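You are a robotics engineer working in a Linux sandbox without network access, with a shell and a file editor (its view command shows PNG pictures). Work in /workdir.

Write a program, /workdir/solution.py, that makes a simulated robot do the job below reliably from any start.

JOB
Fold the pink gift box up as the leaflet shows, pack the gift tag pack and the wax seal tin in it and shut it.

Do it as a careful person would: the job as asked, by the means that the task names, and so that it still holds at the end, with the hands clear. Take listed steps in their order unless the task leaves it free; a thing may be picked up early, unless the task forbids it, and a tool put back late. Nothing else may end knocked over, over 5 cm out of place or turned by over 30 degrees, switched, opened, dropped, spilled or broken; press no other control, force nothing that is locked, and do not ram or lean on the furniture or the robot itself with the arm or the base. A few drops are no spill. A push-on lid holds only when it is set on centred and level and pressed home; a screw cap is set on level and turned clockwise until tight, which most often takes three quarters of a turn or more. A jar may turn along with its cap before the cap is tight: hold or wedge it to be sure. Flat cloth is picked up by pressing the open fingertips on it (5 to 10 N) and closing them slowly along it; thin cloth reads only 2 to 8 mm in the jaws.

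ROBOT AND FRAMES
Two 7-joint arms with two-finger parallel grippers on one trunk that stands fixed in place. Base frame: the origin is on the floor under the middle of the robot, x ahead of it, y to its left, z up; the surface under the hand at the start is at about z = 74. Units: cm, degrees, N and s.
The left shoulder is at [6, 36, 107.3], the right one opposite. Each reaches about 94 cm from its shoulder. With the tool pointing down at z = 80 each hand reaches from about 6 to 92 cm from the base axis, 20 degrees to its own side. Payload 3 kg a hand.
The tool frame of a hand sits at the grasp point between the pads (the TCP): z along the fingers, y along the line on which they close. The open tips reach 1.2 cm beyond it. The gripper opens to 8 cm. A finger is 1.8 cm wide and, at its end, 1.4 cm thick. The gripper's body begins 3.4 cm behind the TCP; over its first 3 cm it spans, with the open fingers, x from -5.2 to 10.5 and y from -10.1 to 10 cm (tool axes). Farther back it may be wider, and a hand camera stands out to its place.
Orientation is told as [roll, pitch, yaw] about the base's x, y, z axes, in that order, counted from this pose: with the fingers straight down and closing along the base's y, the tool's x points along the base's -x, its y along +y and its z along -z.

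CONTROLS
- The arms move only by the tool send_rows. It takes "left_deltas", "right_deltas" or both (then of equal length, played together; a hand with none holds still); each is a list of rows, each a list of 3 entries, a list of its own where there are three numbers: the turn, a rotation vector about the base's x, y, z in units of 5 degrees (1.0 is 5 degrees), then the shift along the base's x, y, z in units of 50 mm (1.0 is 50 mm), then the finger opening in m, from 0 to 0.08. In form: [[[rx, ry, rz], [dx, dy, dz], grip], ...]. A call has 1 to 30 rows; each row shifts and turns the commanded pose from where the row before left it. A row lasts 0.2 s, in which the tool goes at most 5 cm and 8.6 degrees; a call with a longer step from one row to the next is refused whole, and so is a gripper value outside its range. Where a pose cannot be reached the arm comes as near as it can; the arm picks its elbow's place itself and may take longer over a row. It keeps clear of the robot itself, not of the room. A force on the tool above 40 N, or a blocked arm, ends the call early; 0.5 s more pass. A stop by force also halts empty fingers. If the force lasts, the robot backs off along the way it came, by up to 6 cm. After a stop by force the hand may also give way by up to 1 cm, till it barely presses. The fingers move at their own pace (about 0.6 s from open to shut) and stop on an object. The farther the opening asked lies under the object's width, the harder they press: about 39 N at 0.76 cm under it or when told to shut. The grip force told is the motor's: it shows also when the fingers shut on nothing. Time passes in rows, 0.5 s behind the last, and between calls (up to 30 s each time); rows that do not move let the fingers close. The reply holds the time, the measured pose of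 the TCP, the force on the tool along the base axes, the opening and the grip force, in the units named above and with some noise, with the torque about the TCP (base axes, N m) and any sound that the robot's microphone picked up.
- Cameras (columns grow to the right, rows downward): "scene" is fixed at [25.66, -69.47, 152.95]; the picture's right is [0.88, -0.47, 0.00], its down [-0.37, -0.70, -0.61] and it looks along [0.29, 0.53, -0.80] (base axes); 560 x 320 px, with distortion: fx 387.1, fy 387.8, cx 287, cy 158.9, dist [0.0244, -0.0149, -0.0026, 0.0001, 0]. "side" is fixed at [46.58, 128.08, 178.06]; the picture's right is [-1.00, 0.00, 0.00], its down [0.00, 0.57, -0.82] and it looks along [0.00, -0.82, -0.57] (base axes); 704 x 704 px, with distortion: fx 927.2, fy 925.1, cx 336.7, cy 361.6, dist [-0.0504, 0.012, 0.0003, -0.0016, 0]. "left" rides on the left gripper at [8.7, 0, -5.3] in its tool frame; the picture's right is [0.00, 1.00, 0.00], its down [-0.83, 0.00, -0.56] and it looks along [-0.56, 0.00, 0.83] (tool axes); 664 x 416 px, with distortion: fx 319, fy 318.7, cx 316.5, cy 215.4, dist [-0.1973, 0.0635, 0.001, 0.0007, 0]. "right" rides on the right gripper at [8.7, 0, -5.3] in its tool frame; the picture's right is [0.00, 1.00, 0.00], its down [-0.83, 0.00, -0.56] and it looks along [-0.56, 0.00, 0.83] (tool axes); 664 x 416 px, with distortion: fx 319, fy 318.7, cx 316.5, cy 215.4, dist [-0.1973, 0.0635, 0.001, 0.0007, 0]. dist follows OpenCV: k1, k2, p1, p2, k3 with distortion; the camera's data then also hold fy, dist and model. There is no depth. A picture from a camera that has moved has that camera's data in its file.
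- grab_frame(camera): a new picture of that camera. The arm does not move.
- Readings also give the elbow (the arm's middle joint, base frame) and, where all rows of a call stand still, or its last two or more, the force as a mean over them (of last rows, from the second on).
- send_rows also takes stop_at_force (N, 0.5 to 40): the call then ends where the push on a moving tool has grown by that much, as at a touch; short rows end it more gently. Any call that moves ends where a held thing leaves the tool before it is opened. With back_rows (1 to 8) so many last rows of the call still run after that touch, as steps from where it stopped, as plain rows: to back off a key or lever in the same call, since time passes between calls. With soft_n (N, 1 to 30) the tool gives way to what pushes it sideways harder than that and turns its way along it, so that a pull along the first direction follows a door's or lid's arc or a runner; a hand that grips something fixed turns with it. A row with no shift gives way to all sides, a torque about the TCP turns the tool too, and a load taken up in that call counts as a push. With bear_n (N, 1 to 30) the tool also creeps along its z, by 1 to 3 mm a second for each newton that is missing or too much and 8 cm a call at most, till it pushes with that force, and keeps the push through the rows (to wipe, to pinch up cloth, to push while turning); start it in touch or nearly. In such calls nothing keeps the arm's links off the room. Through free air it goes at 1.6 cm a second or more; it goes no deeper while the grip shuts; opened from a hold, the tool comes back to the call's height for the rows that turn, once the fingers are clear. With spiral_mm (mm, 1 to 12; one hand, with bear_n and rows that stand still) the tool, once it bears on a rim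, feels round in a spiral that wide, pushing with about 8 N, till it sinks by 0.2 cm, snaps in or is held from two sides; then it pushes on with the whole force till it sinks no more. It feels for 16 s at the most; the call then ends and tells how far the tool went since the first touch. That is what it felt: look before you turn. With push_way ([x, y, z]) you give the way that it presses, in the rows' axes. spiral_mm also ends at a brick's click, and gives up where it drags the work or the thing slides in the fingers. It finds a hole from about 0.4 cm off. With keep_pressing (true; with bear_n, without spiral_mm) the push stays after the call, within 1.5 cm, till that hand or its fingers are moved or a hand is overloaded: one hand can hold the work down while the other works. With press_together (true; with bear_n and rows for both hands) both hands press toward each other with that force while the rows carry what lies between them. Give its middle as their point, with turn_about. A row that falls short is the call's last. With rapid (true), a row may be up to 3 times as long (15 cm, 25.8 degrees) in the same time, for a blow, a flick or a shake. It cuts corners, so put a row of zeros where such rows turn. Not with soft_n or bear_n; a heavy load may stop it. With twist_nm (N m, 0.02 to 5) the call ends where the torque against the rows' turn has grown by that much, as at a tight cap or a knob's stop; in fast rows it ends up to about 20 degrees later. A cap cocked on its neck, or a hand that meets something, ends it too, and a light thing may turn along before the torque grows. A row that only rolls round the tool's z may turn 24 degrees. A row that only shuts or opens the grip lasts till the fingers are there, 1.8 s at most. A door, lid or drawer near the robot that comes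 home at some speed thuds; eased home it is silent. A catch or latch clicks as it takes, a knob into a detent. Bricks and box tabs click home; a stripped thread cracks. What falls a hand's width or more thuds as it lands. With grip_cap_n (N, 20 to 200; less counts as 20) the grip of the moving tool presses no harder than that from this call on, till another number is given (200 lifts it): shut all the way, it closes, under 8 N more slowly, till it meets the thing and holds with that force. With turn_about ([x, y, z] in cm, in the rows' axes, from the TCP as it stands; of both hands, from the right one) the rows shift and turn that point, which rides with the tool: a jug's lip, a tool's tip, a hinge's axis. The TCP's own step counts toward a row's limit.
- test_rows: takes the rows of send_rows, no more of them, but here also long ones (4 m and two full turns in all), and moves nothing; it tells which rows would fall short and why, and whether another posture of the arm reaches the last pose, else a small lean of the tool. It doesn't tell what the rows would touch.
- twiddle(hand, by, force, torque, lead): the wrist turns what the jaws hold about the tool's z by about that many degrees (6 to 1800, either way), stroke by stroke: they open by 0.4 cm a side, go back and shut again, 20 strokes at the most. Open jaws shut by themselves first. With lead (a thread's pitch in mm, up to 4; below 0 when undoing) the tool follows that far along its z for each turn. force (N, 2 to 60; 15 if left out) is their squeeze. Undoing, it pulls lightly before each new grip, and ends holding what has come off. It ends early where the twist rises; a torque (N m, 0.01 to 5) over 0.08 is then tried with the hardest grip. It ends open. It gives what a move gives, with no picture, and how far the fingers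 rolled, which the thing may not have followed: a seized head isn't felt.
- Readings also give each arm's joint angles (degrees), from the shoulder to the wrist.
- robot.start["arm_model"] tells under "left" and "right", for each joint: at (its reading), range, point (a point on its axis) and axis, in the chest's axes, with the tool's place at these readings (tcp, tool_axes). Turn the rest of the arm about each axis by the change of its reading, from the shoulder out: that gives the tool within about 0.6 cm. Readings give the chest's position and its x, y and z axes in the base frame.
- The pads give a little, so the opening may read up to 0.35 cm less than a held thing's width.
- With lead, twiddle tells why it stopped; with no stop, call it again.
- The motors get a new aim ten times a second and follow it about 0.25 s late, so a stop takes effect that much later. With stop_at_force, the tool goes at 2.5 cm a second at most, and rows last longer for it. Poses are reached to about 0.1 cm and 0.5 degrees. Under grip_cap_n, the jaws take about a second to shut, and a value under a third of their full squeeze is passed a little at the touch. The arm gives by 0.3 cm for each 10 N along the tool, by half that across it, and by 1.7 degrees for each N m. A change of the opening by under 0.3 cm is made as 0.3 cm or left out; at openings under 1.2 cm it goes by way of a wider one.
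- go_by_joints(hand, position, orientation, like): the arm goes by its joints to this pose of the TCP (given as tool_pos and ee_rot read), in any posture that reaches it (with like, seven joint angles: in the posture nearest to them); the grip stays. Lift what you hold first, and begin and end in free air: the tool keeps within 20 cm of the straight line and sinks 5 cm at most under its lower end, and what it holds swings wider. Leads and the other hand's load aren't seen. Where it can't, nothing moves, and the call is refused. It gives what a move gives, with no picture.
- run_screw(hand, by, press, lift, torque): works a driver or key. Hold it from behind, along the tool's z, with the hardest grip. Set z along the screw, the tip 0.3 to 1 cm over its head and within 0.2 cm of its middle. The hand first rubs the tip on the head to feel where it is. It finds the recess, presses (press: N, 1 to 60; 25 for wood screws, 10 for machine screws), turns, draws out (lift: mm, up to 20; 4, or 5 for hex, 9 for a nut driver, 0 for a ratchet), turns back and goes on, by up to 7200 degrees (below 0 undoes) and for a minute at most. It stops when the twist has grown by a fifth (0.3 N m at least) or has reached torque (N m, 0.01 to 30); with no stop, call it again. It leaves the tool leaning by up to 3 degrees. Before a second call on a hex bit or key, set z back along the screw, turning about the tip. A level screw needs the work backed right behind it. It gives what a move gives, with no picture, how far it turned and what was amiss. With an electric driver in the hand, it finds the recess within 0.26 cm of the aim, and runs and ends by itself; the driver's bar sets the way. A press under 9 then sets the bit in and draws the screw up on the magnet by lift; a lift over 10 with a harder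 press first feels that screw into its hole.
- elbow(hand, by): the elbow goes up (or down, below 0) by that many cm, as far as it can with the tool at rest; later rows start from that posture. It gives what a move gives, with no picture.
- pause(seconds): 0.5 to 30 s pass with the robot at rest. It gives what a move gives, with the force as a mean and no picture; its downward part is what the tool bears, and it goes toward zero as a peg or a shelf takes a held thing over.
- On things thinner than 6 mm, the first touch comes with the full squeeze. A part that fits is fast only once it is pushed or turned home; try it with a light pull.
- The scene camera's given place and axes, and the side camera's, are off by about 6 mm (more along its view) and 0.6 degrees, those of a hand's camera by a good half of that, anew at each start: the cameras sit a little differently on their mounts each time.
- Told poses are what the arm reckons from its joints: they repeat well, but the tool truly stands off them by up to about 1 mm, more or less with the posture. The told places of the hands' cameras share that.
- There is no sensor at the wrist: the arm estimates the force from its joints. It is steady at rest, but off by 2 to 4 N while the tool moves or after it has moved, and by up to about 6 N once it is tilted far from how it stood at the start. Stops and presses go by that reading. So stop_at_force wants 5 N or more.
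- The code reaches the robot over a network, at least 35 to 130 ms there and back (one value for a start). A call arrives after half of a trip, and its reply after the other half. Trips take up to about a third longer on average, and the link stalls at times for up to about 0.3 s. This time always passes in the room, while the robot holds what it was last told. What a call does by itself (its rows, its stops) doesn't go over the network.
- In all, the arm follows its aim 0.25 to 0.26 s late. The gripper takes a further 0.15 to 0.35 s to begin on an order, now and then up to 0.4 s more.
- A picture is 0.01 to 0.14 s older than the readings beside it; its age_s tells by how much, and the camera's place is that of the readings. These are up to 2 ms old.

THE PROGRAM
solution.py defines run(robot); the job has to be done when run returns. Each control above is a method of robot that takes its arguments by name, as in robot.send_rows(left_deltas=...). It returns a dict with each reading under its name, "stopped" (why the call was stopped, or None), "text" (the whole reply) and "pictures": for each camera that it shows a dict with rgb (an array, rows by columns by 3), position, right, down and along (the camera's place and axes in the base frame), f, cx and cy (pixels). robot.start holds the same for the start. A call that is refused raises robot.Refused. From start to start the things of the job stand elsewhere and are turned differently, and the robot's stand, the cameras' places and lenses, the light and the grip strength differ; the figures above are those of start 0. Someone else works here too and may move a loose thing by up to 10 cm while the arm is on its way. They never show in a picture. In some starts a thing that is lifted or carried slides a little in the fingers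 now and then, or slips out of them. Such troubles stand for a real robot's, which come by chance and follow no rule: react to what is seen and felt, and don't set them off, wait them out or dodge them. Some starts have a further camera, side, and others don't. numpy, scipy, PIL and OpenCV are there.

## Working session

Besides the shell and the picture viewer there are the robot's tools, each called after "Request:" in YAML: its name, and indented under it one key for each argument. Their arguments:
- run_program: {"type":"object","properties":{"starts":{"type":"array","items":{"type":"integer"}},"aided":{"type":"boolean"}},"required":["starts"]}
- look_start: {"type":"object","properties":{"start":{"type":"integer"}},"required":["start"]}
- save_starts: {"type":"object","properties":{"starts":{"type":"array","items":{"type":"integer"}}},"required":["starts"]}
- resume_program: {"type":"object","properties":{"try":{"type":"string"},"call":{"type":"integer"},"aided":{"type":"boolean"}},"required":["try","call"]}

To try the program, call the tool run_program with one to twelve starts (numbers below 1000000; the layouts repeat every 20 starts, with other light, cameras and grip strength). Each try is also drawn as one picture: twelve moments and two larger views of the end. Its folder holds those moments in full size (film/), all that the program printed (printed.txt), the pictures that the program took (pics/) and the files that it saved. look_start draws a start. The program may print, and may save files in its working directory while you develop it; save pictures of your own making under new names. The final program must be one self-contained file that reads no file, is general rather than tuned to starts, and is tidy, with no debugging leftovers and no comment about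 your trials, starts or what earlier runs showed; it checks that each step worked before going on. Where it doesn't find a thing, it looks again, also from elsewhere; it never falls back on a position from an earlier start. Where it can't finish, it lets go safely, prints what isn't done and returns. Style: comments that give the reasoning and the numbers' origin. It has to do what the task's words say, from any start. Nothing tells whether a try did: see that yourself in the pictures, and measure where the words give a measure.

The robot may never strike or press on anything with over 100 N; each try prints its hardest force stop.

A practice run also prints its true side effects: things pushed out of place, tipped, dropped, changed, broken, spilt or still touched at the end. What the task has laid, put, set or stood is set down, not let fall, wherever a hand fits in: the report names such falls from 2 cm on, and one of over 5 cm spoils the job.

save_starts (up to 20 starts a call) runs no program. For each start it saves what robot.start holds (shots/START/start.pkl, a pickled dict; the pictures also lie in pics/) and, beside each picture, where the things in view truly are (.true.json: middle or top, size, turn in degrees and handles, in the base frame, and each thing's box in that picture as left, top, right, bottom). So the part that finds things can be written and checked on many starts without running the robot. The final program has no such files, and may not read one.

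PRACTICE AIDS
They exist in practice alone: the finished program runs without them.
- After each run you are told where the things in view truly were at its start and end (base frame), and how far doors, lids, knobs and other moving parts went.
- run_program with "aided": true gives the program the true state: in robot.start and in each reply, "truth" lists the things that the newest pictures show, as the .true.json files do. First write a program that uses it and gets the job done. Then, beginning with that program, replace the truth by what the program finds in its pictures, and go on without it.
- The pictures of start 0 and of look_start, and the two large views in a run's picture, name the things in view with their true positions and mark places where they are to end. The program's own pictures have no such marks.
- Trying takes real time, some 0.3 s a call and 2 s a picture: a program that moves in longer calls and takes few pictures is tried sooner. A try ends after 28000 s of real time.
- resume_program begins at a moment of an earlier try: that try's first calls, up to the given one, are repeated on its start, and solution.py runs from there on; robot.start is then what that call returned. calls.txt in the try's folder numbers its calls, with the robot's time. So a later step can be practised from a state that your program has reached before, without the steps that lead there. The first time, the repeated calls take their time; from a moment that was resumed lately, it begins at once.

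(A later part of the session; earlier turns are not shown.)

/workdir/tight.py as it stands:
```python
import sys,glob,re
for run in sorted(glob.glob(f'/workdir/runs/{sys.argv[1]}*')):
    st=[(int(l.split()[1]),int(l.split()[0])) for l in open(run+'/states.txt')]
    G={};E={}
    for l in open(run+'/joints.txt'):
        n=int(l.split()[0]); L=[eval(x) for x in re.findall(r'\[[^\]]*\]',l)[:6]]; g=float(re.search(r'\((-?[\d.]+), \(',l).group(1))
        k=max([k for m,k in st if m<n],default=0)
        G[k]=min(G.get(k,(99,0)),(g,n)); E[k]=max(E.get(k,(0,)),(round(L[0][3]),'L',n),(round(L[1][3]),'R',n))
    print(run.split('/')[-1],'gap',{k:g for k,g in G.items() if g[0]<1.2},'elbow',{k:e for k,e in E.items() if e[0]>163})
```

Request:
run_program:
  starts: [305,317,316,310]
  aided: true

```text
start 305: the program ran to its end; ended at 666 s after 351 calls; force stops 0; side effects: none; picture: runs/114_start305/film.png
truly, at the start (base frame, cm): pink gift box middle [42.5, -16.6, 74.1], turned -159.0 degrees; gift tag pack middle [35.5, 13.8, 74.8], turned 104.0 degrees; pink gift box inside top [42.6, -16.8, 74.3], turned -159.0 degrees; wax seal tin middle [50.1, 14.2, 74.8], turned -73.0 degrees; iron type holder middle [64.0, 9.0, 75.0], turned -90.0 degrees; pink gift box left back ear middle [55.6, -22.1, 74.1], turned to 0.0 degrees (shut 90.0, open 0.0); pink gift box left side middle [52.2, -13.0, 74.1], turned to 0.0 degrees (shut 90.0, open 0.0); pink gift box back wall middle [46.1, -25.8, 74.1], turned to -0.0 degrees (shut 90.0, open 0.0); pink gift box left lid wing middle [58.2, -31.4, 74.1], turned to 0.0 degrees (shut 90.0, open 0.0); pink gift box left front ear middle [48.6, -3.6, 74.1], turned to -0.0 degrees (shut 90.0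, open 0.0); pink gift box lid middle [49.4, -34.5, 74.1], turned to 0.0 degrees (shut 90.0, open 0.0); pink gift box right back ear middle [36.4, -29.4, 74.1], turned to 0.0 degrees (shut 90.0, open 0.0); roller handle middle [64.0, -41.1, 76.5], turned -90.0 degrees; pink gift box lid flap middle [52.5, -42.8, 74.1], turned to 0.0 degrees (shut 90.0, open 0.0); pink gift box front wall middle [39.0, -7.5, 74.1], turned to -0.0 degrees (shut 90.0, open 0.0); pink gift box right lid wing middle [40.8, -38.1, 74.1], turned to 0.0 degrees (shut 90.0, open 0.0)
truly, at the end (base frame, cm): pink gift box middle [43.5, 18.1, 74.1], turned -179.0 degrees; gift tag pack middle [43.4, 14.8, 75.1], turned 90.0 degrees; pink gift box inside top [43.5, 17.9, 74.3], turned -179.0 degrees; wax seal tin middle [43.3, 21.0, 75.1], turned -117.0 degrees; pink gift box lid middle [43.5, 17.3, 78.4], turned to 93.4 degrees (shut 90.0, open 0.0); pink gift box right lid wing middle [35.9, 17.5, 76.8], turned to 92.3 degrees (shut 90.0, open 0.0); pink gift box right side middle [35.3, 18.0, 76.3], turned to 89.2 degrees (shut 90.0, open 0.0); pink gift box wall top middle [43.4, 25.4, 78.5], turned to 77.6 degrees (shut 90.0, open 0.0); pink gift box right back ear middle [37.8, 10.6, 76.3], turned to 89.3 degrees (shut 90.0, open 0.0); pink gift box right front ear middle [37.9, 25.3, 76.3], turned to 89.5 degrees (shut 90.0, open 0.0); pink gift box lid flap middle [43.4, 24.6, 76.6], turned to 86.2 degrees (shut 90.0, open 0.0); pink gift box inner wall middle [43.4, 25.0, 76.5], turned to 101.2 degrees (shut 90.0, open 0.0); pink gift box back wall middle [43.6, 10.3, 76.3], turned to 87.1 degrees (shut 90.0, open 0.0); pink gift box front wall middle [43.4, 25.7, 76.3], turned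 to 89.5 degrees (shut 90.0, open 0.0); pink gift box left lid wing middle [51.1, 17.7, 76.8], turned to 92.5 degrees (shut 90.0, open 0.0); pink gift box left front ear middle [48.9, 25.5, 76.3], turned to 89.5 degrees (shut 90.0, open 0.0)
truly, parts that move: pink gift box left back ear turns from 90 (shut) to 0 (open) degrees: 0 at the start, -38.6 to 158.1 on the way, 89.6 at the end; pink gift box left side turns from 90 (shut) to 0 (open) degrees: 0 at the start, 0 to 149.2 on the way, 89.4 at the end; pink gift box back wall turns from 90 (shut) to 0 (open) degrees: -0 at the start, -0.7 to 90.6 on the way, 87.1 at the end; pink gift box left lid wing turns from 90 (shut) to 0 (open) degrees: 0 at the start, 0 to 162.5 on the way, 92.5 at the end; pink gift box left front ear turns from 90 (shut) to 0 (open) degrees: -0 at the start, -38.7 to 155.8 on the way, 89.5 at the end; pink gift box lid turns from 90 (shut) to 0 (open) degrees: 0 at the start, -0.3 to 93.4 on the way, 93.4 at the end; pink gift box right back ear turns from 90 (shut) to 0 (open) degrees: 0 at the start, -52.6 to 155.5 on the way, 89.3 at the end; pink gift box lid flap turns from 90 (shut) to 0 (open) degrees: 0 at the start, 0 to 122.5 on the way, 86.2 at the end
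== 0 clear_table
[14|24]C 42.5 -16.6 20.9 q1.00 err 0.03 -0.01 -0.2 
   mounts [-0.32  0.08  0.44 -0.05 -0.43  0.15] [ 0.02  0.19  0.59  0.1  -0.22  0.16]
   14 pack 35.7 13.6 16 s0.82 err 0.2 -0.2
   14 tin 50.1 14.2 0 s0.80 err 0.0 -0.0
   17 pack 35.6 13.9 16 s0.79 err 0.1 0.1
   26 pack 42.0 40.7 0 s0.82 err 0.1 -0.1
   29 tin 50.1 14.2 0 s0.91 err 0.0 -0.0
   38 tin 53.9 39.1 0 s0.91 err -0.1 -0.0
[44|70]S 42.5 -16.6 20.9 q1.00 err 0.03 -0.02 -0.3 
== 1 fold_first_side
[62|112]S 42.4 -16.9 19.9 q0.99 err -0.02 0.05 -0.3 s+=85/87 fe+=12/-17 be+=-16/-17
== 2 place_blank
[76|137]S 42.2 3.0 -0.4 q0.92 err -0.02 -0.03 0.2 
== 3 fold_second_side
[92|175] 42.3 3.0 0.2 q0.94 err 0.02 0.05 0.3 s+=84/86 s-=88/89 fe-=-25/-25 be-=1/-25
== 4 fold_front_ears
[118|223] 42.3 3.0 0.0 q0.98 err 0.03 0.06 0.2 fe+=91/88 fe-=90/88
== 5 fold_front_wall
[135|256] 42.4 2.9 -0.0 q0.97 err -0.01 -0.09 -0.0 FW=46/47 WT=5/5 IW=3/1
== 6 fold_inner_wall
[145|277] 42.4 2.8 -0.2 q0.95 err -0.03 -0.09 -0.2 FW=17/20 WT=13/6 IW=53/56
== 7 lock_inner_wall
   172 heard: click, click
[177|323] 42.2 3.0 0.5 q0.99 err 0.05 -0.01 0.0 FW=91/89 WT=79/79 IW=100/100
== 8 fold_back_ears
[195|359] 42.3 3.0 0.4 q0.99 err 0.06 -0.03 0.0 be+=70/90 be-=70/88
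== 9 move_box_along
[203|372] 43.3 19.0 0.0 q0.99 err -0.03 -0.08 0.0 
== 10 fold_back_wall
[228|419] 43.3 19.1 0.5 q0.99 err 0.08 -0.08 0.0 BW=10/0 LID=25/17 FL=17/16
[239|444] 43.3 19.1 0.5 q0.99 err 0.06 -0.02 0.0 BW=36/0 LID=21/19 FL=17/16
== 11 fold_wings_and_flap
[253|472] 43.3 19.0 0.5 q0.99 err 0.09 -0.04 0.1 BW=6/0 LID=26/17 FL=17/16
[290|552] 43.4 18.7 0.2 q0.98 err 0.04 -0.09 -0.2 w+=94/93 w-=94/93 BW=19/0 LID=8/13 FL=69/69
[292|557]side 43.4 18.7 0.3 q0.97 err -0.02 -0.07 -0.1 BW=16/0 LID=9/13 FL=65/69
[306|583] 43.5 18.4 0.4 q0.99 err 0.05 -0.09 -0.0 BW=26/0 LID=14/18 FL=69/68
== 12 pack_items
   309 pack 42.0 40.7 0 s0.81 err 0.1 -0.1
[318|606] 43.5 18.4 0.4 q0.98 err 0.05 -0.10 -0.1 
   318 pack 43.5 14.9 0 s0.84 err 0.1 -0.4
   321 tin 53.9 39.1 0 s0.92 err -0.1 -0.0
[330|625] 43.5 18.4 0.5 q0.99 err 0.06 -0.11 -0.1 
   330 tin 43.4 20.9 0 s0.92 err 0.1 -0.3
== 13 shut_box
[349|662] 43.5 17.9 0.6 q1.00 err 0.01 -0.16 0.1 BW=85/87 LID=92/93
[351|666]side 43.6 18.0 0.6 q0.98 err 0.06 -0.14 0.1 LID=93/93
DONE 86.3018512801082 93.22370056646801

start 317: the program ran to its end; ended at 683 s after 375 calls; force stops 0; side effects: none; picture: runs/114_start317/film.png
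truly, at the start (base frame, cm): pink gift box middle [41.4, -11.6, 74.1], turned -149.0 degrees; gift tag pack middle [36.5, 17.2, 74.8], turned -69.0 degrees; pink gift box inside top [41.5, -11.8, 74.3], turned -149.0 degrees; wax seal tin middle [45.7, 16.6, 74.8], turned -92.0 degrees; pink gift box back wall middle [46.5, -20.0, 74.1], turned to -0.0 degrees (shut 90.0, open 0.0); pink gift box lid middle [51.4, -28.0, 74.1], turned to 0.0 degrees (shut 90.0, open 0.0); pink gift box right back ear middle [37.7, -25.3, 74.1], turned to 0.0 degrees (shut 90.0, open 0.0); pink gift box left back ear middle [55.3, -14.6, 74.1], turned to 0.0 degrees (shut 90.0, open 0.0); pink gift box right lid wing middle [43.5, -33.1, 74.1], turned to 0.0 degrees (shut 90.0, open 0.0); pink gift box left lid wing middle [59.5, -23.4, 74.1], turned to 0.0 degrees (shut 90.0, open 0.0); pink gift box lid flap middle [56.0, -35.5, 74.1], turned to 0.0 degrees (shut 90.0, open 0.0); pink gift box right side middle [32.6, -17.0, 74.1], turned to 0.0 degrees (shut 90.0, open 0.0); pink gift box left side middle [50.3, -6.3, 74.1], turned to 0.0 degrees (shut 90.0, open 0.0); pink gift box front wall middle [36.3, -3.2, 74.1], turned to -0.0 degrees (shut 90.0, open 0.0); pink gift box right front ear middle [27.4, -8.4, 74.1], turned to -0.0 degrees (shut 90.0, open 0.0); roller handle middle [64.0, -41.1, 76.5], turned -90.0 degrees
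truly, at the end (base frame, cm): pink gift box middle [43.5, 18.9, 74.1], turned -179.0 degrees; gift tag pack middle [43.6, 15.8, 75.1], turned -89.0 degrees; pink gift box inside top [43.5, 18.7, 74.3], turned -179.0 degrees; wax seal tin middle [43.4, 22.0, 75.1], turned -172.0 degrees; pink gift box lid middle [43.5, 18.2, 78.3], turned to 93.7 degrees (shut 90.0, open 0.0); pink gift box right lid wing middle [35.8, 18.3, 76.7], turned to 91.7 degrees (shut 90.0, open 0.0); pink gift box right side middle [35.3, 18.7, 76.3], turned to 89.3 degrees (shut 90.0, open 0.0); pink gift box wall top middle [43.3, 26.2, 78.5], turned to 77.6 degrees (shut 90.0, open 0.0); pink gift box right front ear middle [37.9, 26.1, 76.3], turned to 89.5 degrees (shut 90.0, open 0.0); pink gift box right back ear middle [37.9, 11.4, 76.3], turned to 89.5 degrees (shut 90.0, open 0.0); pink gift box lid flap middle [43.3, 25.4, 76.5], turned to 85.9 degrees (shut 90.0, open 0.0); pink gift box inner wall middle [43.3, 25.9, 76.5], turned to 101.2 degrees (shut 90.0, open 0.0); pink gift box front wall middle [43.3, 26.6, 76.3], turned to 89.5 degrees (shut 90.0, open 0.0); pink gift box back wall middle [43.6, 11.1, 76.3], turned to 87.1 degrees (shut 90.0, open 0.0); pink gift box left lid wing middle [51.1, 18.6, 76.7], turned to 92.5 degrees (shut 90.0, open 0.0); pink gift box left front ear middle [48.8, 26.3, 76.3], turned to 89.5 degrees (shut 90.0, open 0.0)
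truly, parts that move: pink gift box back wall turns from 90 (shut) to 0 (open) degrees: -0 at the start, -0.7 to 90.6 on the way, 87.1 at the end; pink gift box lid turns from 90 (shut) to 0 (open) degrees: 0 at the start, -0.4 to 93.7 on the way, 93.7 at the end; pink gift box right back ear turns from 90 (shut) to 0 (open) degrees: 0 at the start, -48.7 to 157.1 on the way, 89.5 at the end; pink gift box left back ear turns from 90 (shut) to 0 (open) degrees: 0 at the start, -35.5 to 157.2 on the way, 88.6 at the end; pink gift box right lid wing turns from 90 (shut) to 0 (open) degrees: 0 at the start, 0 to 161.4 on the way, 91.7 at the end; pink gift box left lid wing turns from 90 (shut) to 0 (open) degrees: 0 at the start, 0 to 162.8 on the way, 92.5 at the end; pink gift box lid flap turns from 90 (shut) to 0 (open) degrees: 0 at the start, -0.1 to 127.8 on the way, 85.9 at the end; pink gift box right side turns from 90 (shut) to 0 (open) degrees: 0 at the start, -0.1 to 151.7 on the way, 89.3 at the end
rr -0.2 -0.0
   14 tin 45.6 16.7 0 s0.81 err -0.1 0.1
   17 pack 36.3 17.2 20 s0.82 err -0.2 -0.0
   26 pack 42.2 41.0 0 s0.81 err -0.2 0.1
   29 tin 45.6 16.7 0 s0.92 err -0.1 0.1
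setting the wax seal tin aside: stopped in row 5 (left hand): the held thing left the tool
   41 tin 46.5 19.7 0 s0.91 err -0.2 0.1
   44 tin 46.5 19.7 0 s0.92 err -0.2 0.1
   53 tin 54.0 38.9 0 s0.92 err -0.2 0.1
[58|88]S 41.5 -11.4 31.5 q1.00 err 0.14 0.11 0.3 
== 1 fold_first_side
[77|129]S 41.3 -11.6 30.4 q0.98 err 0.17 0.19 -0.0 s+=86/86 fe+=-14/-15 be+=-14/-15
== 2 place_blank
[89|150]S 42.2 2.9 0.3 q0.94 err 0.06 0.14 0.3 
== 3 fold_second_side
[106|188] 42.2 2.9 0.7 q0.98 err -0.09 0.17 0.3 s+=85/86 s-=87/88 fe-=-23/-22 be-=-16/-22
== 4 fold_front_ears
[132|232] 42.2 2.9 0.9 q0.98 err -0.02 0.19 0.5 fe+=91/87 fe-=91/87
== 5 fold_front_wall
[150|264] 42.2 2.9 0.9 q0.98 err -0.00 0.08 0.3 FW=46/47 WT=4/6 IW=3/1
== 6 fold_inner_wall
[160|285] 42.2 2.8 1.2 q0.96 err 0.03 0.15 0.2 FW=16/19 WT=14/6 IW=53/56
== 7 lock_inner_wall
   187 heard: click, click
[192|329] 42.1 3.0 2.0 q0.99 err -0.01 0.10 0.2 FW=90/89 WT=79/79 IW=100/100
== 8 fold_back_ears
[210|362] 42.1 2.9 2.0 q0.99 err -0.00 0.15 0.3 be+=75/89 be-=70/89
== 9 move_box_along
[218|374] 43.2 18.9 0.2 q0.99 err -0.07 0.02 0.1 
== 10 fold_back_wall
[242|421] 43.2 19.0 0.7 q1.00 err 0.01 0.11 0.2 BW=11/0 LID=23/17 FL=17/17
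[252|446] 43.2 19.0 0.8 q0.99 err 0.01 0.09 0.2 BW=36/0 LID=21/18 FL=17/17
== 11 fold_wings_and_flap
[266|475] 43.2 18.9 0.9 q1.00 err -0.05 0.09 0.3 BW=6/0 LID=24/17 FL=17/17
[302|552] 43.3 18.8 1.0 q0.98 err -0.05 0.13 0.4 w+=94/93 w-=93/92 BW=15/0 LID=9/13 FL=69/72
[304|558]side 43.4 18.9 0.9 q0.94 err -0.03 0.19 0.4 BW=13/0 LID=12/13 FL=68/72
[318|587] 43.4 18.6 1.2 q0.99 err -0.02 0.13 0.2 BW=22/0 LID=17/17 FL=69/69
== 12 pack_items
   321 pack 42.2 41.0 0 s0.83 err -0.2 0.1
[330|610] 43.4 18.6 1.2 q0.99 err 0.01 0.14 0.1 
   330 pack 43.4 15.5 0 s0.86 err -0.2 0.0
   333 tin 54.0 38.9 0 s0.92 err -0.2 0.1
packing the wax seal tin: stopped in row 9 (left hand): the held thing left the tool
[342|625] 43.4 18.6 1.1 q0.99 err -0.01 0.13 -0.0 
   342 tin 44.1 34.3 0 s0.88 err -0.2 0.2
   345 tin 44.1 34.1 0 s0.90 err -0.2 0.0
[354|642] 43.4 18.6 1.1 q0.99 err 0.01 0.14 -0.0 
   354 tin 43.2 21.4 0 s0.91 err -0.2 -0.1
== 13 shut_box
[373|679] 43.4 19.0 1.2 q1.00 err -0.09 0.07 0.1 BW=85/87 LID=92/94
[375|683]side 43.5 19.0 1.2 q0.99 err -0.03 0.08 0.0 LID=94/94
DONE 85.59218665293167 93.72173409791584

start 316: the program ran to its end; ended at 656 s after 356 calls; force stops 0; side effects: none; picture: runs/114_start316/film.png
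truly, at the start (base frame, cm): pink gift box middle [48.4, -22.3, 74.1], turned -178.0 degrees; gift tag pack middle [39.9, 14.1, 74.8], turned 163.0 degrees; pink gift box inside top [48.4, -22.5, 74.3], turned -178.0 degrees; wax seal tin middle [51.6, 13.7, 74.8], turned -76.0 degrees; pink gift box back wall middle [48.7, -32.1, 74.1], turned to -0.0 degrees (shut 90.0, open 0.0); iron type holder middle [64.0, 4.0, 75.0], turned -90.0 degrees; pink gift box lid middle [48.9, -41.4, 74.1], turned to 0.0 degrees (shut 90.0, open 0.0); pink gift box right back ear middle [38.4, -32.3, 74.1], turned to 0.0 degrees (shut 90.0, open 0.0); pink gift box left back ear middle [58.9, -31.8, 74.1], turned to 0.0 degrees (shut 90.0, open 0.0); pink gift box right lid wing middle [39.6, -42.0, 74.1], turned to 0.0 degrees (shut 90.0, open 0.0); pink gift box right side middle [38.1, -22.6, 74.1], turned to 0.0 degrees (shut 90.0, open 0.0); pink gift box left lid wing middle [58.2, -41.5, 74.1], turned to 0.0 degrees (shut 90.0, open 0.0); pink gift box left side middle [58.7, -22.0, 74.1], turned to 0.0 degrees (shut 90.0, open 0.0); pink gift box lid flap middle [49.1, -50.3, 74.1], turned to 0.0 degrees (shut 90.0, open 0.0); pink gift box front wall middle [48.1, -12.5, 74.1], turned to -0.0 degrees (shut 90.0, open 0.0); roller handle middle [64.0, -46.1, 76.5], turned -90.0 degrees
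truly, at the end (base frame, cm): pink gift box middle [43.6, 18.2, 74.1], turned -179.0 degrees; gift tag pack middle [43.7, 15.0, 75.1], turned -89.0 degrees; pink gift box inside top [43.6, 18.0, 74.3], turned -179.0 degrees; wax seal tin middle [43.5, 21.0, 75.1], turned -117.0 degrees; pink gift box lid middle [43.6, 17.4, 78.5], turned to 92.5 degrees (shut 90.0, open 0.0); pink gift box right lid wing middle [36.0, 17.6, 76.9], turned to 91.9 degrees (shut 90.0, open 0.0); pink gift box right side middle [35.4, 18.0, 76.3], turned to 89.0 degrees (shut 90.0, open 0.0); pink gift box wall top middle [43.5, 25.5, 78.5], turned to 78.1 degrees (shut 90.0, open 0.0); pink gift box right back ear middle [38.0, 10.7, 76.3], turned to 89.5 degrees (shut 90.0, open 0.0); pink gift box right front ear middle [38.0, 25.4, 76.3], turned to 89.5 degrees (shut 90.0, open 0.0); pink gift box lid flap middle [43.5, 24.7, 76.9], turned to 86.9 degrees (shut 90.0, open 0.0); pink gift box inner wall middle [43.5, 25.1, 76.5], turned to 100.7 degrees (shut 90.0, open 0.0); pink gift box front wall middle [43.5, 25.8, 76.3], turned to 89.5 degrees (shut 90.0, open 0.0); pink gift box back wall middle [43.7, 10.4, 76.3], turned to 87.0 degrees (shut 90.0, open 0.0); pink gift box left lid wing middle [51.2, 17.9, 76.9], turned to 92.7 degrees (shut 90.0, open 0.0); pink gift box left front ear middle [48.9, 25.6, 76.3], turned to 89.5 degrees (shut 90.0, open 0.0)
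truly, parts that move: pink gift box back wall turns from 90 (shut) to 0 (open) degrees: -0 at the start, -0.6 to 90.6 on the way, 87 at the end; pink gift box lid turns from 90 (shut) to 0 (open) degrees: 0 at the start, -0.3 to 92.5 on the way, 92.5 at the end; pink gift box right back ear turns from 90 (shut) to 0 (open) degrees: 0 at the start, -47.3 to 157.9 on the way, 89.5 at the end; pink gift box left back ear turns from 90 (shut) to 0 (open) degrees: 0 at the start, -42.7 to 157.6 on the way, 88.7 at the end; pink gift box right lid wing turns from 90 (shut) to 0 (open) degrees: 0 at the start, 0 to 162 on the way, 91.9 at the end; pink gift box right side turns from 90 (shut) to 0 (open) degrees: 0 at the start, 0 to 151.4 on the way, 89 at the end; pink gift box left lid wing turns from 90 (shut) to 0 (open) degrees: 0 at the start, 0 to 163.1 on the way, 92.7 at the end; pink gift box left side turns from 90 (shut) to 0 (open) degrees: 0 at the start, 0 to 150.2 on the way, 89.4 at the end
== 0 clear_table
[14|23]C 48.4 -22.3 1.6 q0.99 err -0.02 -0.02 -0.1 
   mounts [ 0.18 -0.07  0.03 -0.16 -0.19  0.09] [ 0.17  0.38 -0.47  0.14 -0.17  0.32]
   14 pack 39.8 14.2 72 s0.81 err -0.1 0.1
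   14 tin 51.5 13.6 0 s0.87 err -0.1 -0.1
   17 pack 39.9 14.2 72 s0.82 err 0.0 0.1
setting the gift tag pack aside: stopped in row 15 (left hand): the held thing left the tool
   29 pack 41.9 40.7 0 s0.83 err -0.3 0.0
   32 tin 51.6 13.7 0 s0.91 err 0.0 0.0
   41 tin 53.7 39.2 0 s0.91 err -0.1 0.1
[46|68]S 48.4 -22.3 1.6 q1.00 err -0.02 -0.02 -0.1 
== 1 fold_first_side
[65|108]S 48.5 -22.3 1.3 q0.98 err -0.06 -0.01 0.1 s-=87/88 fe-=-22/-22 be-=-20/-22
== 2 place_blank
[77|132]S 42.2 3.1 0.2 q0.95 err -0.19 -0.03 -0.1 
== 3 fold_second_side
[93|169] 42.2 3.0 -0.6 q0.95 err 0.04 0.05 -0.2 s+=86/87 s-=84/85 fe+=-19/-19 be+=5/0
== 4 fold_front_ears
[119|211] 42.3 3.0 -0.4 q0.95 err 0.03 0.09 0.0 fe+=90/90 fe-=101/88
== 5 fold_front_wall
[137|244] 42.2 2.8 -0.5 q0.98 err -0.07 -0.10 0.0 FW=46/47 WT=5/7 IW=4/1
== 6 fold_inner_wall
[147|265] 42.3 2.7 -0.4 q0.97 err 0.01 -0.02 0.2 FW=18/20 WT=14/7 IW=52/55
== 7 lock_inner_wall
   175 heard: click, click
[180|311] 42.1 2.8 0.3 q0.98 err -0.07 0.02 0.0 FW=90/89 WT=79/79 IW=100/100
== 8 fold_back_ears
[198|346] 42.3 2.8 0.3 q1.00 err 0.05 -0.02 -0.0 be+=75/89 be-=70/89
== 9 move_box_along
[206|359] 43.3 19.1 0.2 q1.00 err -0.05 -0.05 0.4 
== 10 fold_back_wall
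[231|406] 43.2 19.1 0.7 q1.00 err 0.03 -0.10 0.1 BW=12/0 LID=22/17 FL=17/17
[241|430] 43.3 19.1 0.8 q1.00 err 0.05 -0.05 0.2 BW=35/0 LID=21/19 FL=17/17
== 11 fold_wings_and_flap
[255|458] 43.3 18.9 1.0 q1.00 err -0.02 -0.07 -0.2 BW=6/0 LID=24/17 FL=17/17
[295|540] 43.5 18.6 0.8 q0.99 err 0.06 -0.06 -0.3 w+=93/93 w-=93/92 BW=14/0 LID=9/13 FL=69/69
[297|546]side 43.3 18.7 1.1 q0.96 err -0.06 0.04 -0.1 BW=9/0 LID=17/13 FL=67/69
[311|574] 43.4 18.5 1.0 q0.99 err -0.06 -0.04 -0.1 BW=22/0 LID=18/18 FL=69/69
== 12 pack_items
   314 pack 42.0 40.7 0 s0.83 err -0.2 0.0
[323|596] 43.5 18.5 1.0 q1.00 err -0.03 0.02 -0.1 
   323 pack 43.4 15.2 0 s0.85 err -0.2 -0.2
   326 tin 53.7 39.2 0 s0.92 err -0.1 0.1
[335|614] 43.5 18.5 1.0 q1.00 err -0.02 -0.01 -0.1 
   335 tin 43.4 21.1 0 s0.92 err -0.0 -0.1
== 13 shut_box
[354|651] 43.6 18.1 1.0 q1.00 err 0.04 -0.12 -0.2 BW=85/87 LID=91/92
[356|656]side 43.6 18.1 0.9 q0.98 err 0.01 -0.10 -0.2 LID=92/92
DONE 86.93224529591843 92.47572260118378

start 310: the program ran to its end; ended at 757 s after 420 calls; force stops 0; side effects: none; picture: runs/114_start310/film.png
truly, at the start (base frame, cm): pink gift box middle [47.9, -16.4, 74.1], turned 6.0 degrees; gift tag pack middle [35.7, 18.3, 74.8], turned -59.0 degrees; pink gift box inside top [47.9, -16.2, 74.3], turned 6.0 degrees; wax seal tin middle [51.1, 20.1, 74.8], turned -77.0 degrees; pink gift box front wall middle [49.0, -26.2, 74.1], turned to -0.0 degrees (shut 90.0, open 0.0); pink gift box wall top middle [49.2, -28.6, 74.1], turned to -0.0 degrees (shut 90.0, open 0.0); pink gift box inner wall middle [49.5, -31.1, 74.1], turned to 0.0 degrees (shut 90.0, open 0.0); pink gift box left front ear middle [38.7, -27.5, 74.1], turned to -0.0 degrees (shut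 90.0, open 0.0); pink gift box right front ear middle [59.2, -25.2, 74.1], turned to -0.0 degrees (shut 90.0, open 0.0); pink gift box left side middle [37.7, -17.5, 74.1], turned to 0.0 degrees (shut 90.0, open 0.0); pink gift box right side middle [58.2, -15.3, 74.1], turned to 0.0 degrees (shut 90.0, open 0.0); pink gift box back wall middle [46.9, -6.6, 74.1], turned to -0.0 degrees (shut 90.0, open 0.0); iron type holder middle [64.0, 9.0, 75.0], turned -90.0 degrees; pink gift box left back ear middle [36.6, -7.8, 74.1], turned to 0.0 degrees (shut 90.0, open 0.0); pink gift box right back ear middle [57.1, -5.6, 74.1], turned to 0.0 degrees (shut 90.0, open 0.0); pink gift box lid flap middle [44.9, 11.4, 74.1], turned to 0.0 degrees (shut 90.0, open 0.0)
truly, at the end (base frame, cm): pink gift box middle [43.5, 17.8, 74.1], turned -179.0 degrees; gift tag pack middle [43.7, 14.6, 75.1], turned -90.0 degrees; pink gift box inside top [43.5, 17.6, 74.3], turned -179.0 degrees; wax seal tin middle [43.5, 20.8, 75.1], turned -120.0 degrees; pink gift box lid middle [43.5, 17.1, 78.4], turned to 93.0 degrees (shut 90.0, open 0.0); pink gift box right lid wing middle [35.8, 17.2, 76.8], turned to 91.5 degrees (shut 90.0, open 0.0); pink gift box right side middle [35.3, 17.7, 76.3], turned to 89.2 degrees (shut 90.0, open 0.0); pink gift box wall top middle [43.4, 25.1, 78.5], turned to 78.2 degrees (shut 90.0, open 0.0); pink gift box right back ear middle [37.9, 10.3, 76.3], turned to 89.3 degrees (shut 90.0, open 0.0); pink gift box right front ear middle [37.9, 25.0, 76.3], turned to 89.5 degrees (shut 90.0, open 0.0); pink gift box lid flap middle [43.4, 24.3, 76.7], turned to 86.4 degrees (shut 90.0, open 0.0); pink gift box inner wall middle [43.4, 24.8,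 76.5], turned to 100.6 degrees (shut 90.0, open 0.0); pink gift box front wall middle [43.4, 25.5, 76.3], turned to 89.5 degrees (shut 90.0, open 0.0); pink gift box back wall middle [43.6, 10.0, 76.3], turned to 87.1 degrees (shut 90.0, open 0.0); pink gift box left lid wing middle [51.1, 17.5, 76.8], turned to 92.3 degrees (shut 90.0, open 0.0); pink gift box left front ear middle [48.8, 25.2, 76.3], turned to 89.5 degrees (shut 90.0, open 0.0)
truly, parts that move: pink gift box front wall turns from 90 (shut) to 0 (open) degrees: -0 at the start, -0 to 91 on the way, 89.5 at the end; pink gift box wall top turns from 90 (shut) to 0 (open) degrees: -0 at the start, -1.4 to 80.5 on the way, 78.2 at the end; pink gift box inner wall turns from 90 (shut) to 0 (open) degrees: 0 at the start, -1 to 128.1 on the way, 100.6 at the end; pink gift box left front ear turns from 90 (shut) to 0 (open) degrees: -0 at the start, -56.9 to 156 on the way, 89.5 at the end; pink gift box right front ear turns from 90 (shut) to 0 (open) degrees: -0 at the start, -50.8 to 155.4 on the way, 89.5 at the end; pink gift box left side turns from 90 (shut) to 0 (open) degrees: 0 at the start, 0 to 154 on the way, 89.5 at the end; pink gift box right side turns from 90 (shut) to 0 (open) degrees: 0 at the start, -0.1 to 152.3 on the way, 89.2 at the end; pink gift box back wall turns from 90 (shut) to 0 (open) degrees: -0 at the start, -0.6 to 90.6 on the way, 87.1 at the end
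.14 -0.2 
   mounts [ 0.3  -0.44 -0.46  0.03 -0.05  0.07] [ 0.07 -0.01 -0.26 -0.02 -0.02  0.1 ]
   14 pack 35.7 18.1 32 s0.84 err 0.0 -0.2
   14 tin 51.0 20.0 0 s0.90 err -0.1 -0.1
   17 pack 35.6 18.2 32 s0.82 err -0.1 -0.1
   26 pack 42.2 40.9 0 s0.82 err -0.1 0.1
   29 tin 51.0 20.2 0 s0.91 err -0.1 0.1
   39 tin 53.9 38.8 0 s0.92 err -0.0 -0.0
[44|67]S 47.9 -16.5 -173.9 q1.00 err -0.02 0.14 -0.2 
== 1 fold_first_side
[62|106]S 48.1 -16.5 -174.5 q0.96 err -0.05 0.12 -0.2 s+=89/89 fe+=-28/-28 be+=3/0
== 2 place_blank
[76|139]S 40.9 -18.2 90.1 q0.95 err -0.06 0.06 0.1 
[90|161]S 39.3 -16.6 85.1 q0.95 err -0.03 0.01 -0.3 
[102|183]S 42.3 3.1 0.1 q0.93 err 0.12 -0.01 0.1 
== 3 fold_second_side
[119|221] 42.5 3.1 0.4 q0.99 err 0.03 0.09 -0.0 s+=86/86 s-=88/88 fe-=-24/-24 be-=-18/-24
== 4 fold_front_ears
[146|269] 42.6 3.1 0.4 q0.97 err -0.00 0.06 -0.1 fe+=90/89 fe-=90/89
== 5 fold_front_wall
folding the front wall up: the edge slipped off the finger
[164|298] 42.6 3.1 0.4 q0.97 err 0.10 0.08 -0.1 FW=6/6 WT=-3/-1 IW=-1/-1
[182|331] 42.6 3.0 0.5 q0.96 err 0.06 0.01 -0.1 FW=46/47 WT=5/6 IW=5/1
== 6 fold_inner_wall
[194|355] 42.6 3.0 0.7 q0.95 err 0.02 -0.05 0.2 FW=16/19 WT=15/7 IW=51/55
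== 7 lock_inner_wall
   240 heard: click, click
[245|419] 42.5 3.2 1.8 q0.97 err 0.05 -0.05 0.1 FW=91/89 WT=79/79 IW=100/100
== 8 fold_back_ears
[263|455] 42.6 3.2 1.8 q0.99 err 0.05 -0.02 0.1 be+=80/90 be-=80/89
== 9 move_box_along
[272|468] 43.4 19.0 0.0 q0.99 err 0.06 -0.01 -0.1 
== 10 fold_back_wall
[296|514] 43.3 19.0 0.1 q0.99 err 0.06 -0.03 -0.0 BW=11/-0 LID=23/16 FL=17/16
[306|536] 43.3 18.9 0.1 q0.99 err 0.10 -0.08 -0.4 BW=35/-0 LID=21/18 FL=17/16
== 11 fold_wings_and_flap
[320|564] 43.3 18.9 0.3 q0.99 err 0.10 -0.03 -0.2 BW=8/-0 LID=23/13 FL=17/16
[359|642] 43.4 18.3 0.3 q0.99 err 0.05 -0.14 -0.3 w+=91/93 w-=92/92 BW=21/-0 LID=7/13 FL=69/71
[361|648]side 43.3 18.3 0.4 q0.99 err 0.04 -0.10 -0.2 BW=18/-0 LID=12/13 FL=70/71
[375|676] 43.5 18.0 1.0 q0.99 err 0.05 -0.07 -0.0 BW=27/-0 LID=14/17 FL=69/69
== 12 pack_items
   378 pack 42.2 40.9 0 s0.82 err -0.1 0.1
[387|698] 43.4 18.0 0.9 q0.99 err 0.05 -0.10 -0.2 
   387 pack 43.5 14.8 0 s0.84 err -0.2 -0.2
   390 tin 53.9 38.8 0 s0.91 err -0.0 -0.0
[399|716] 43.5 18.0 1.0 q0.99 err 0.06 -0.06 -0.1 
   399 tin 43.5 20.8 0 s0.92 err 0.1 -0.1
== 13 shut_box
[418|752] 43.5 17.7 0.9 q1.00 err 0.03 -0.09 -0.3 BW=85/87 LID=92/93
[420|757]side 43.5 17.7 0.9 q0.99 err 0.05 -0.07 -0.3 LID=94/93
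DONE 85.65706672640863 93.61523166973356
```

```bash
cd /workdir && ls && python tight.py 114 2>&1 | tail -40; wc -l src/*.py
```

```text
e.py
fake.py
fin.py
fk.sh
jl.py
kin.py
lib0.py
lib1.py
lib2.py
mk.sh
mont.py
old
pics
rs.py
rs.sh
runs
shots
solution.py
src
start0
tight.py
tmp
vis.py
vt.py
114_start305 gap {4: (-0.3, 98), 10: (0.5, 210), 11: (0.3, 266), 13: (0.2, 341)} elbow {}
114_start310 gap {4: (-0.4, 137), 7: (0.9, 205), 10: (0.4, 279), 11: (0.3, 353), 13: (0.2, 410)} elbow {0: (164, 'L', 16)}
114_start316 gap {4: (-0.5, 100), 10: (0.6, 213), 11: (0.3, 288), 13: (0.0, 346)} elbow {}
114_start317 gap {4: (-0.3, 112), 10: (0.5, 225), 11: (0.1, 296), 13: (0.1, 365)} elbow {}
  192 src/a_rig.py
   70 src/b_model.py
  253 src/c_vision.py
  387 src/d_fold.py
  490 src/f_main.py
   77 src/z_dbg.py
 1469 total
```

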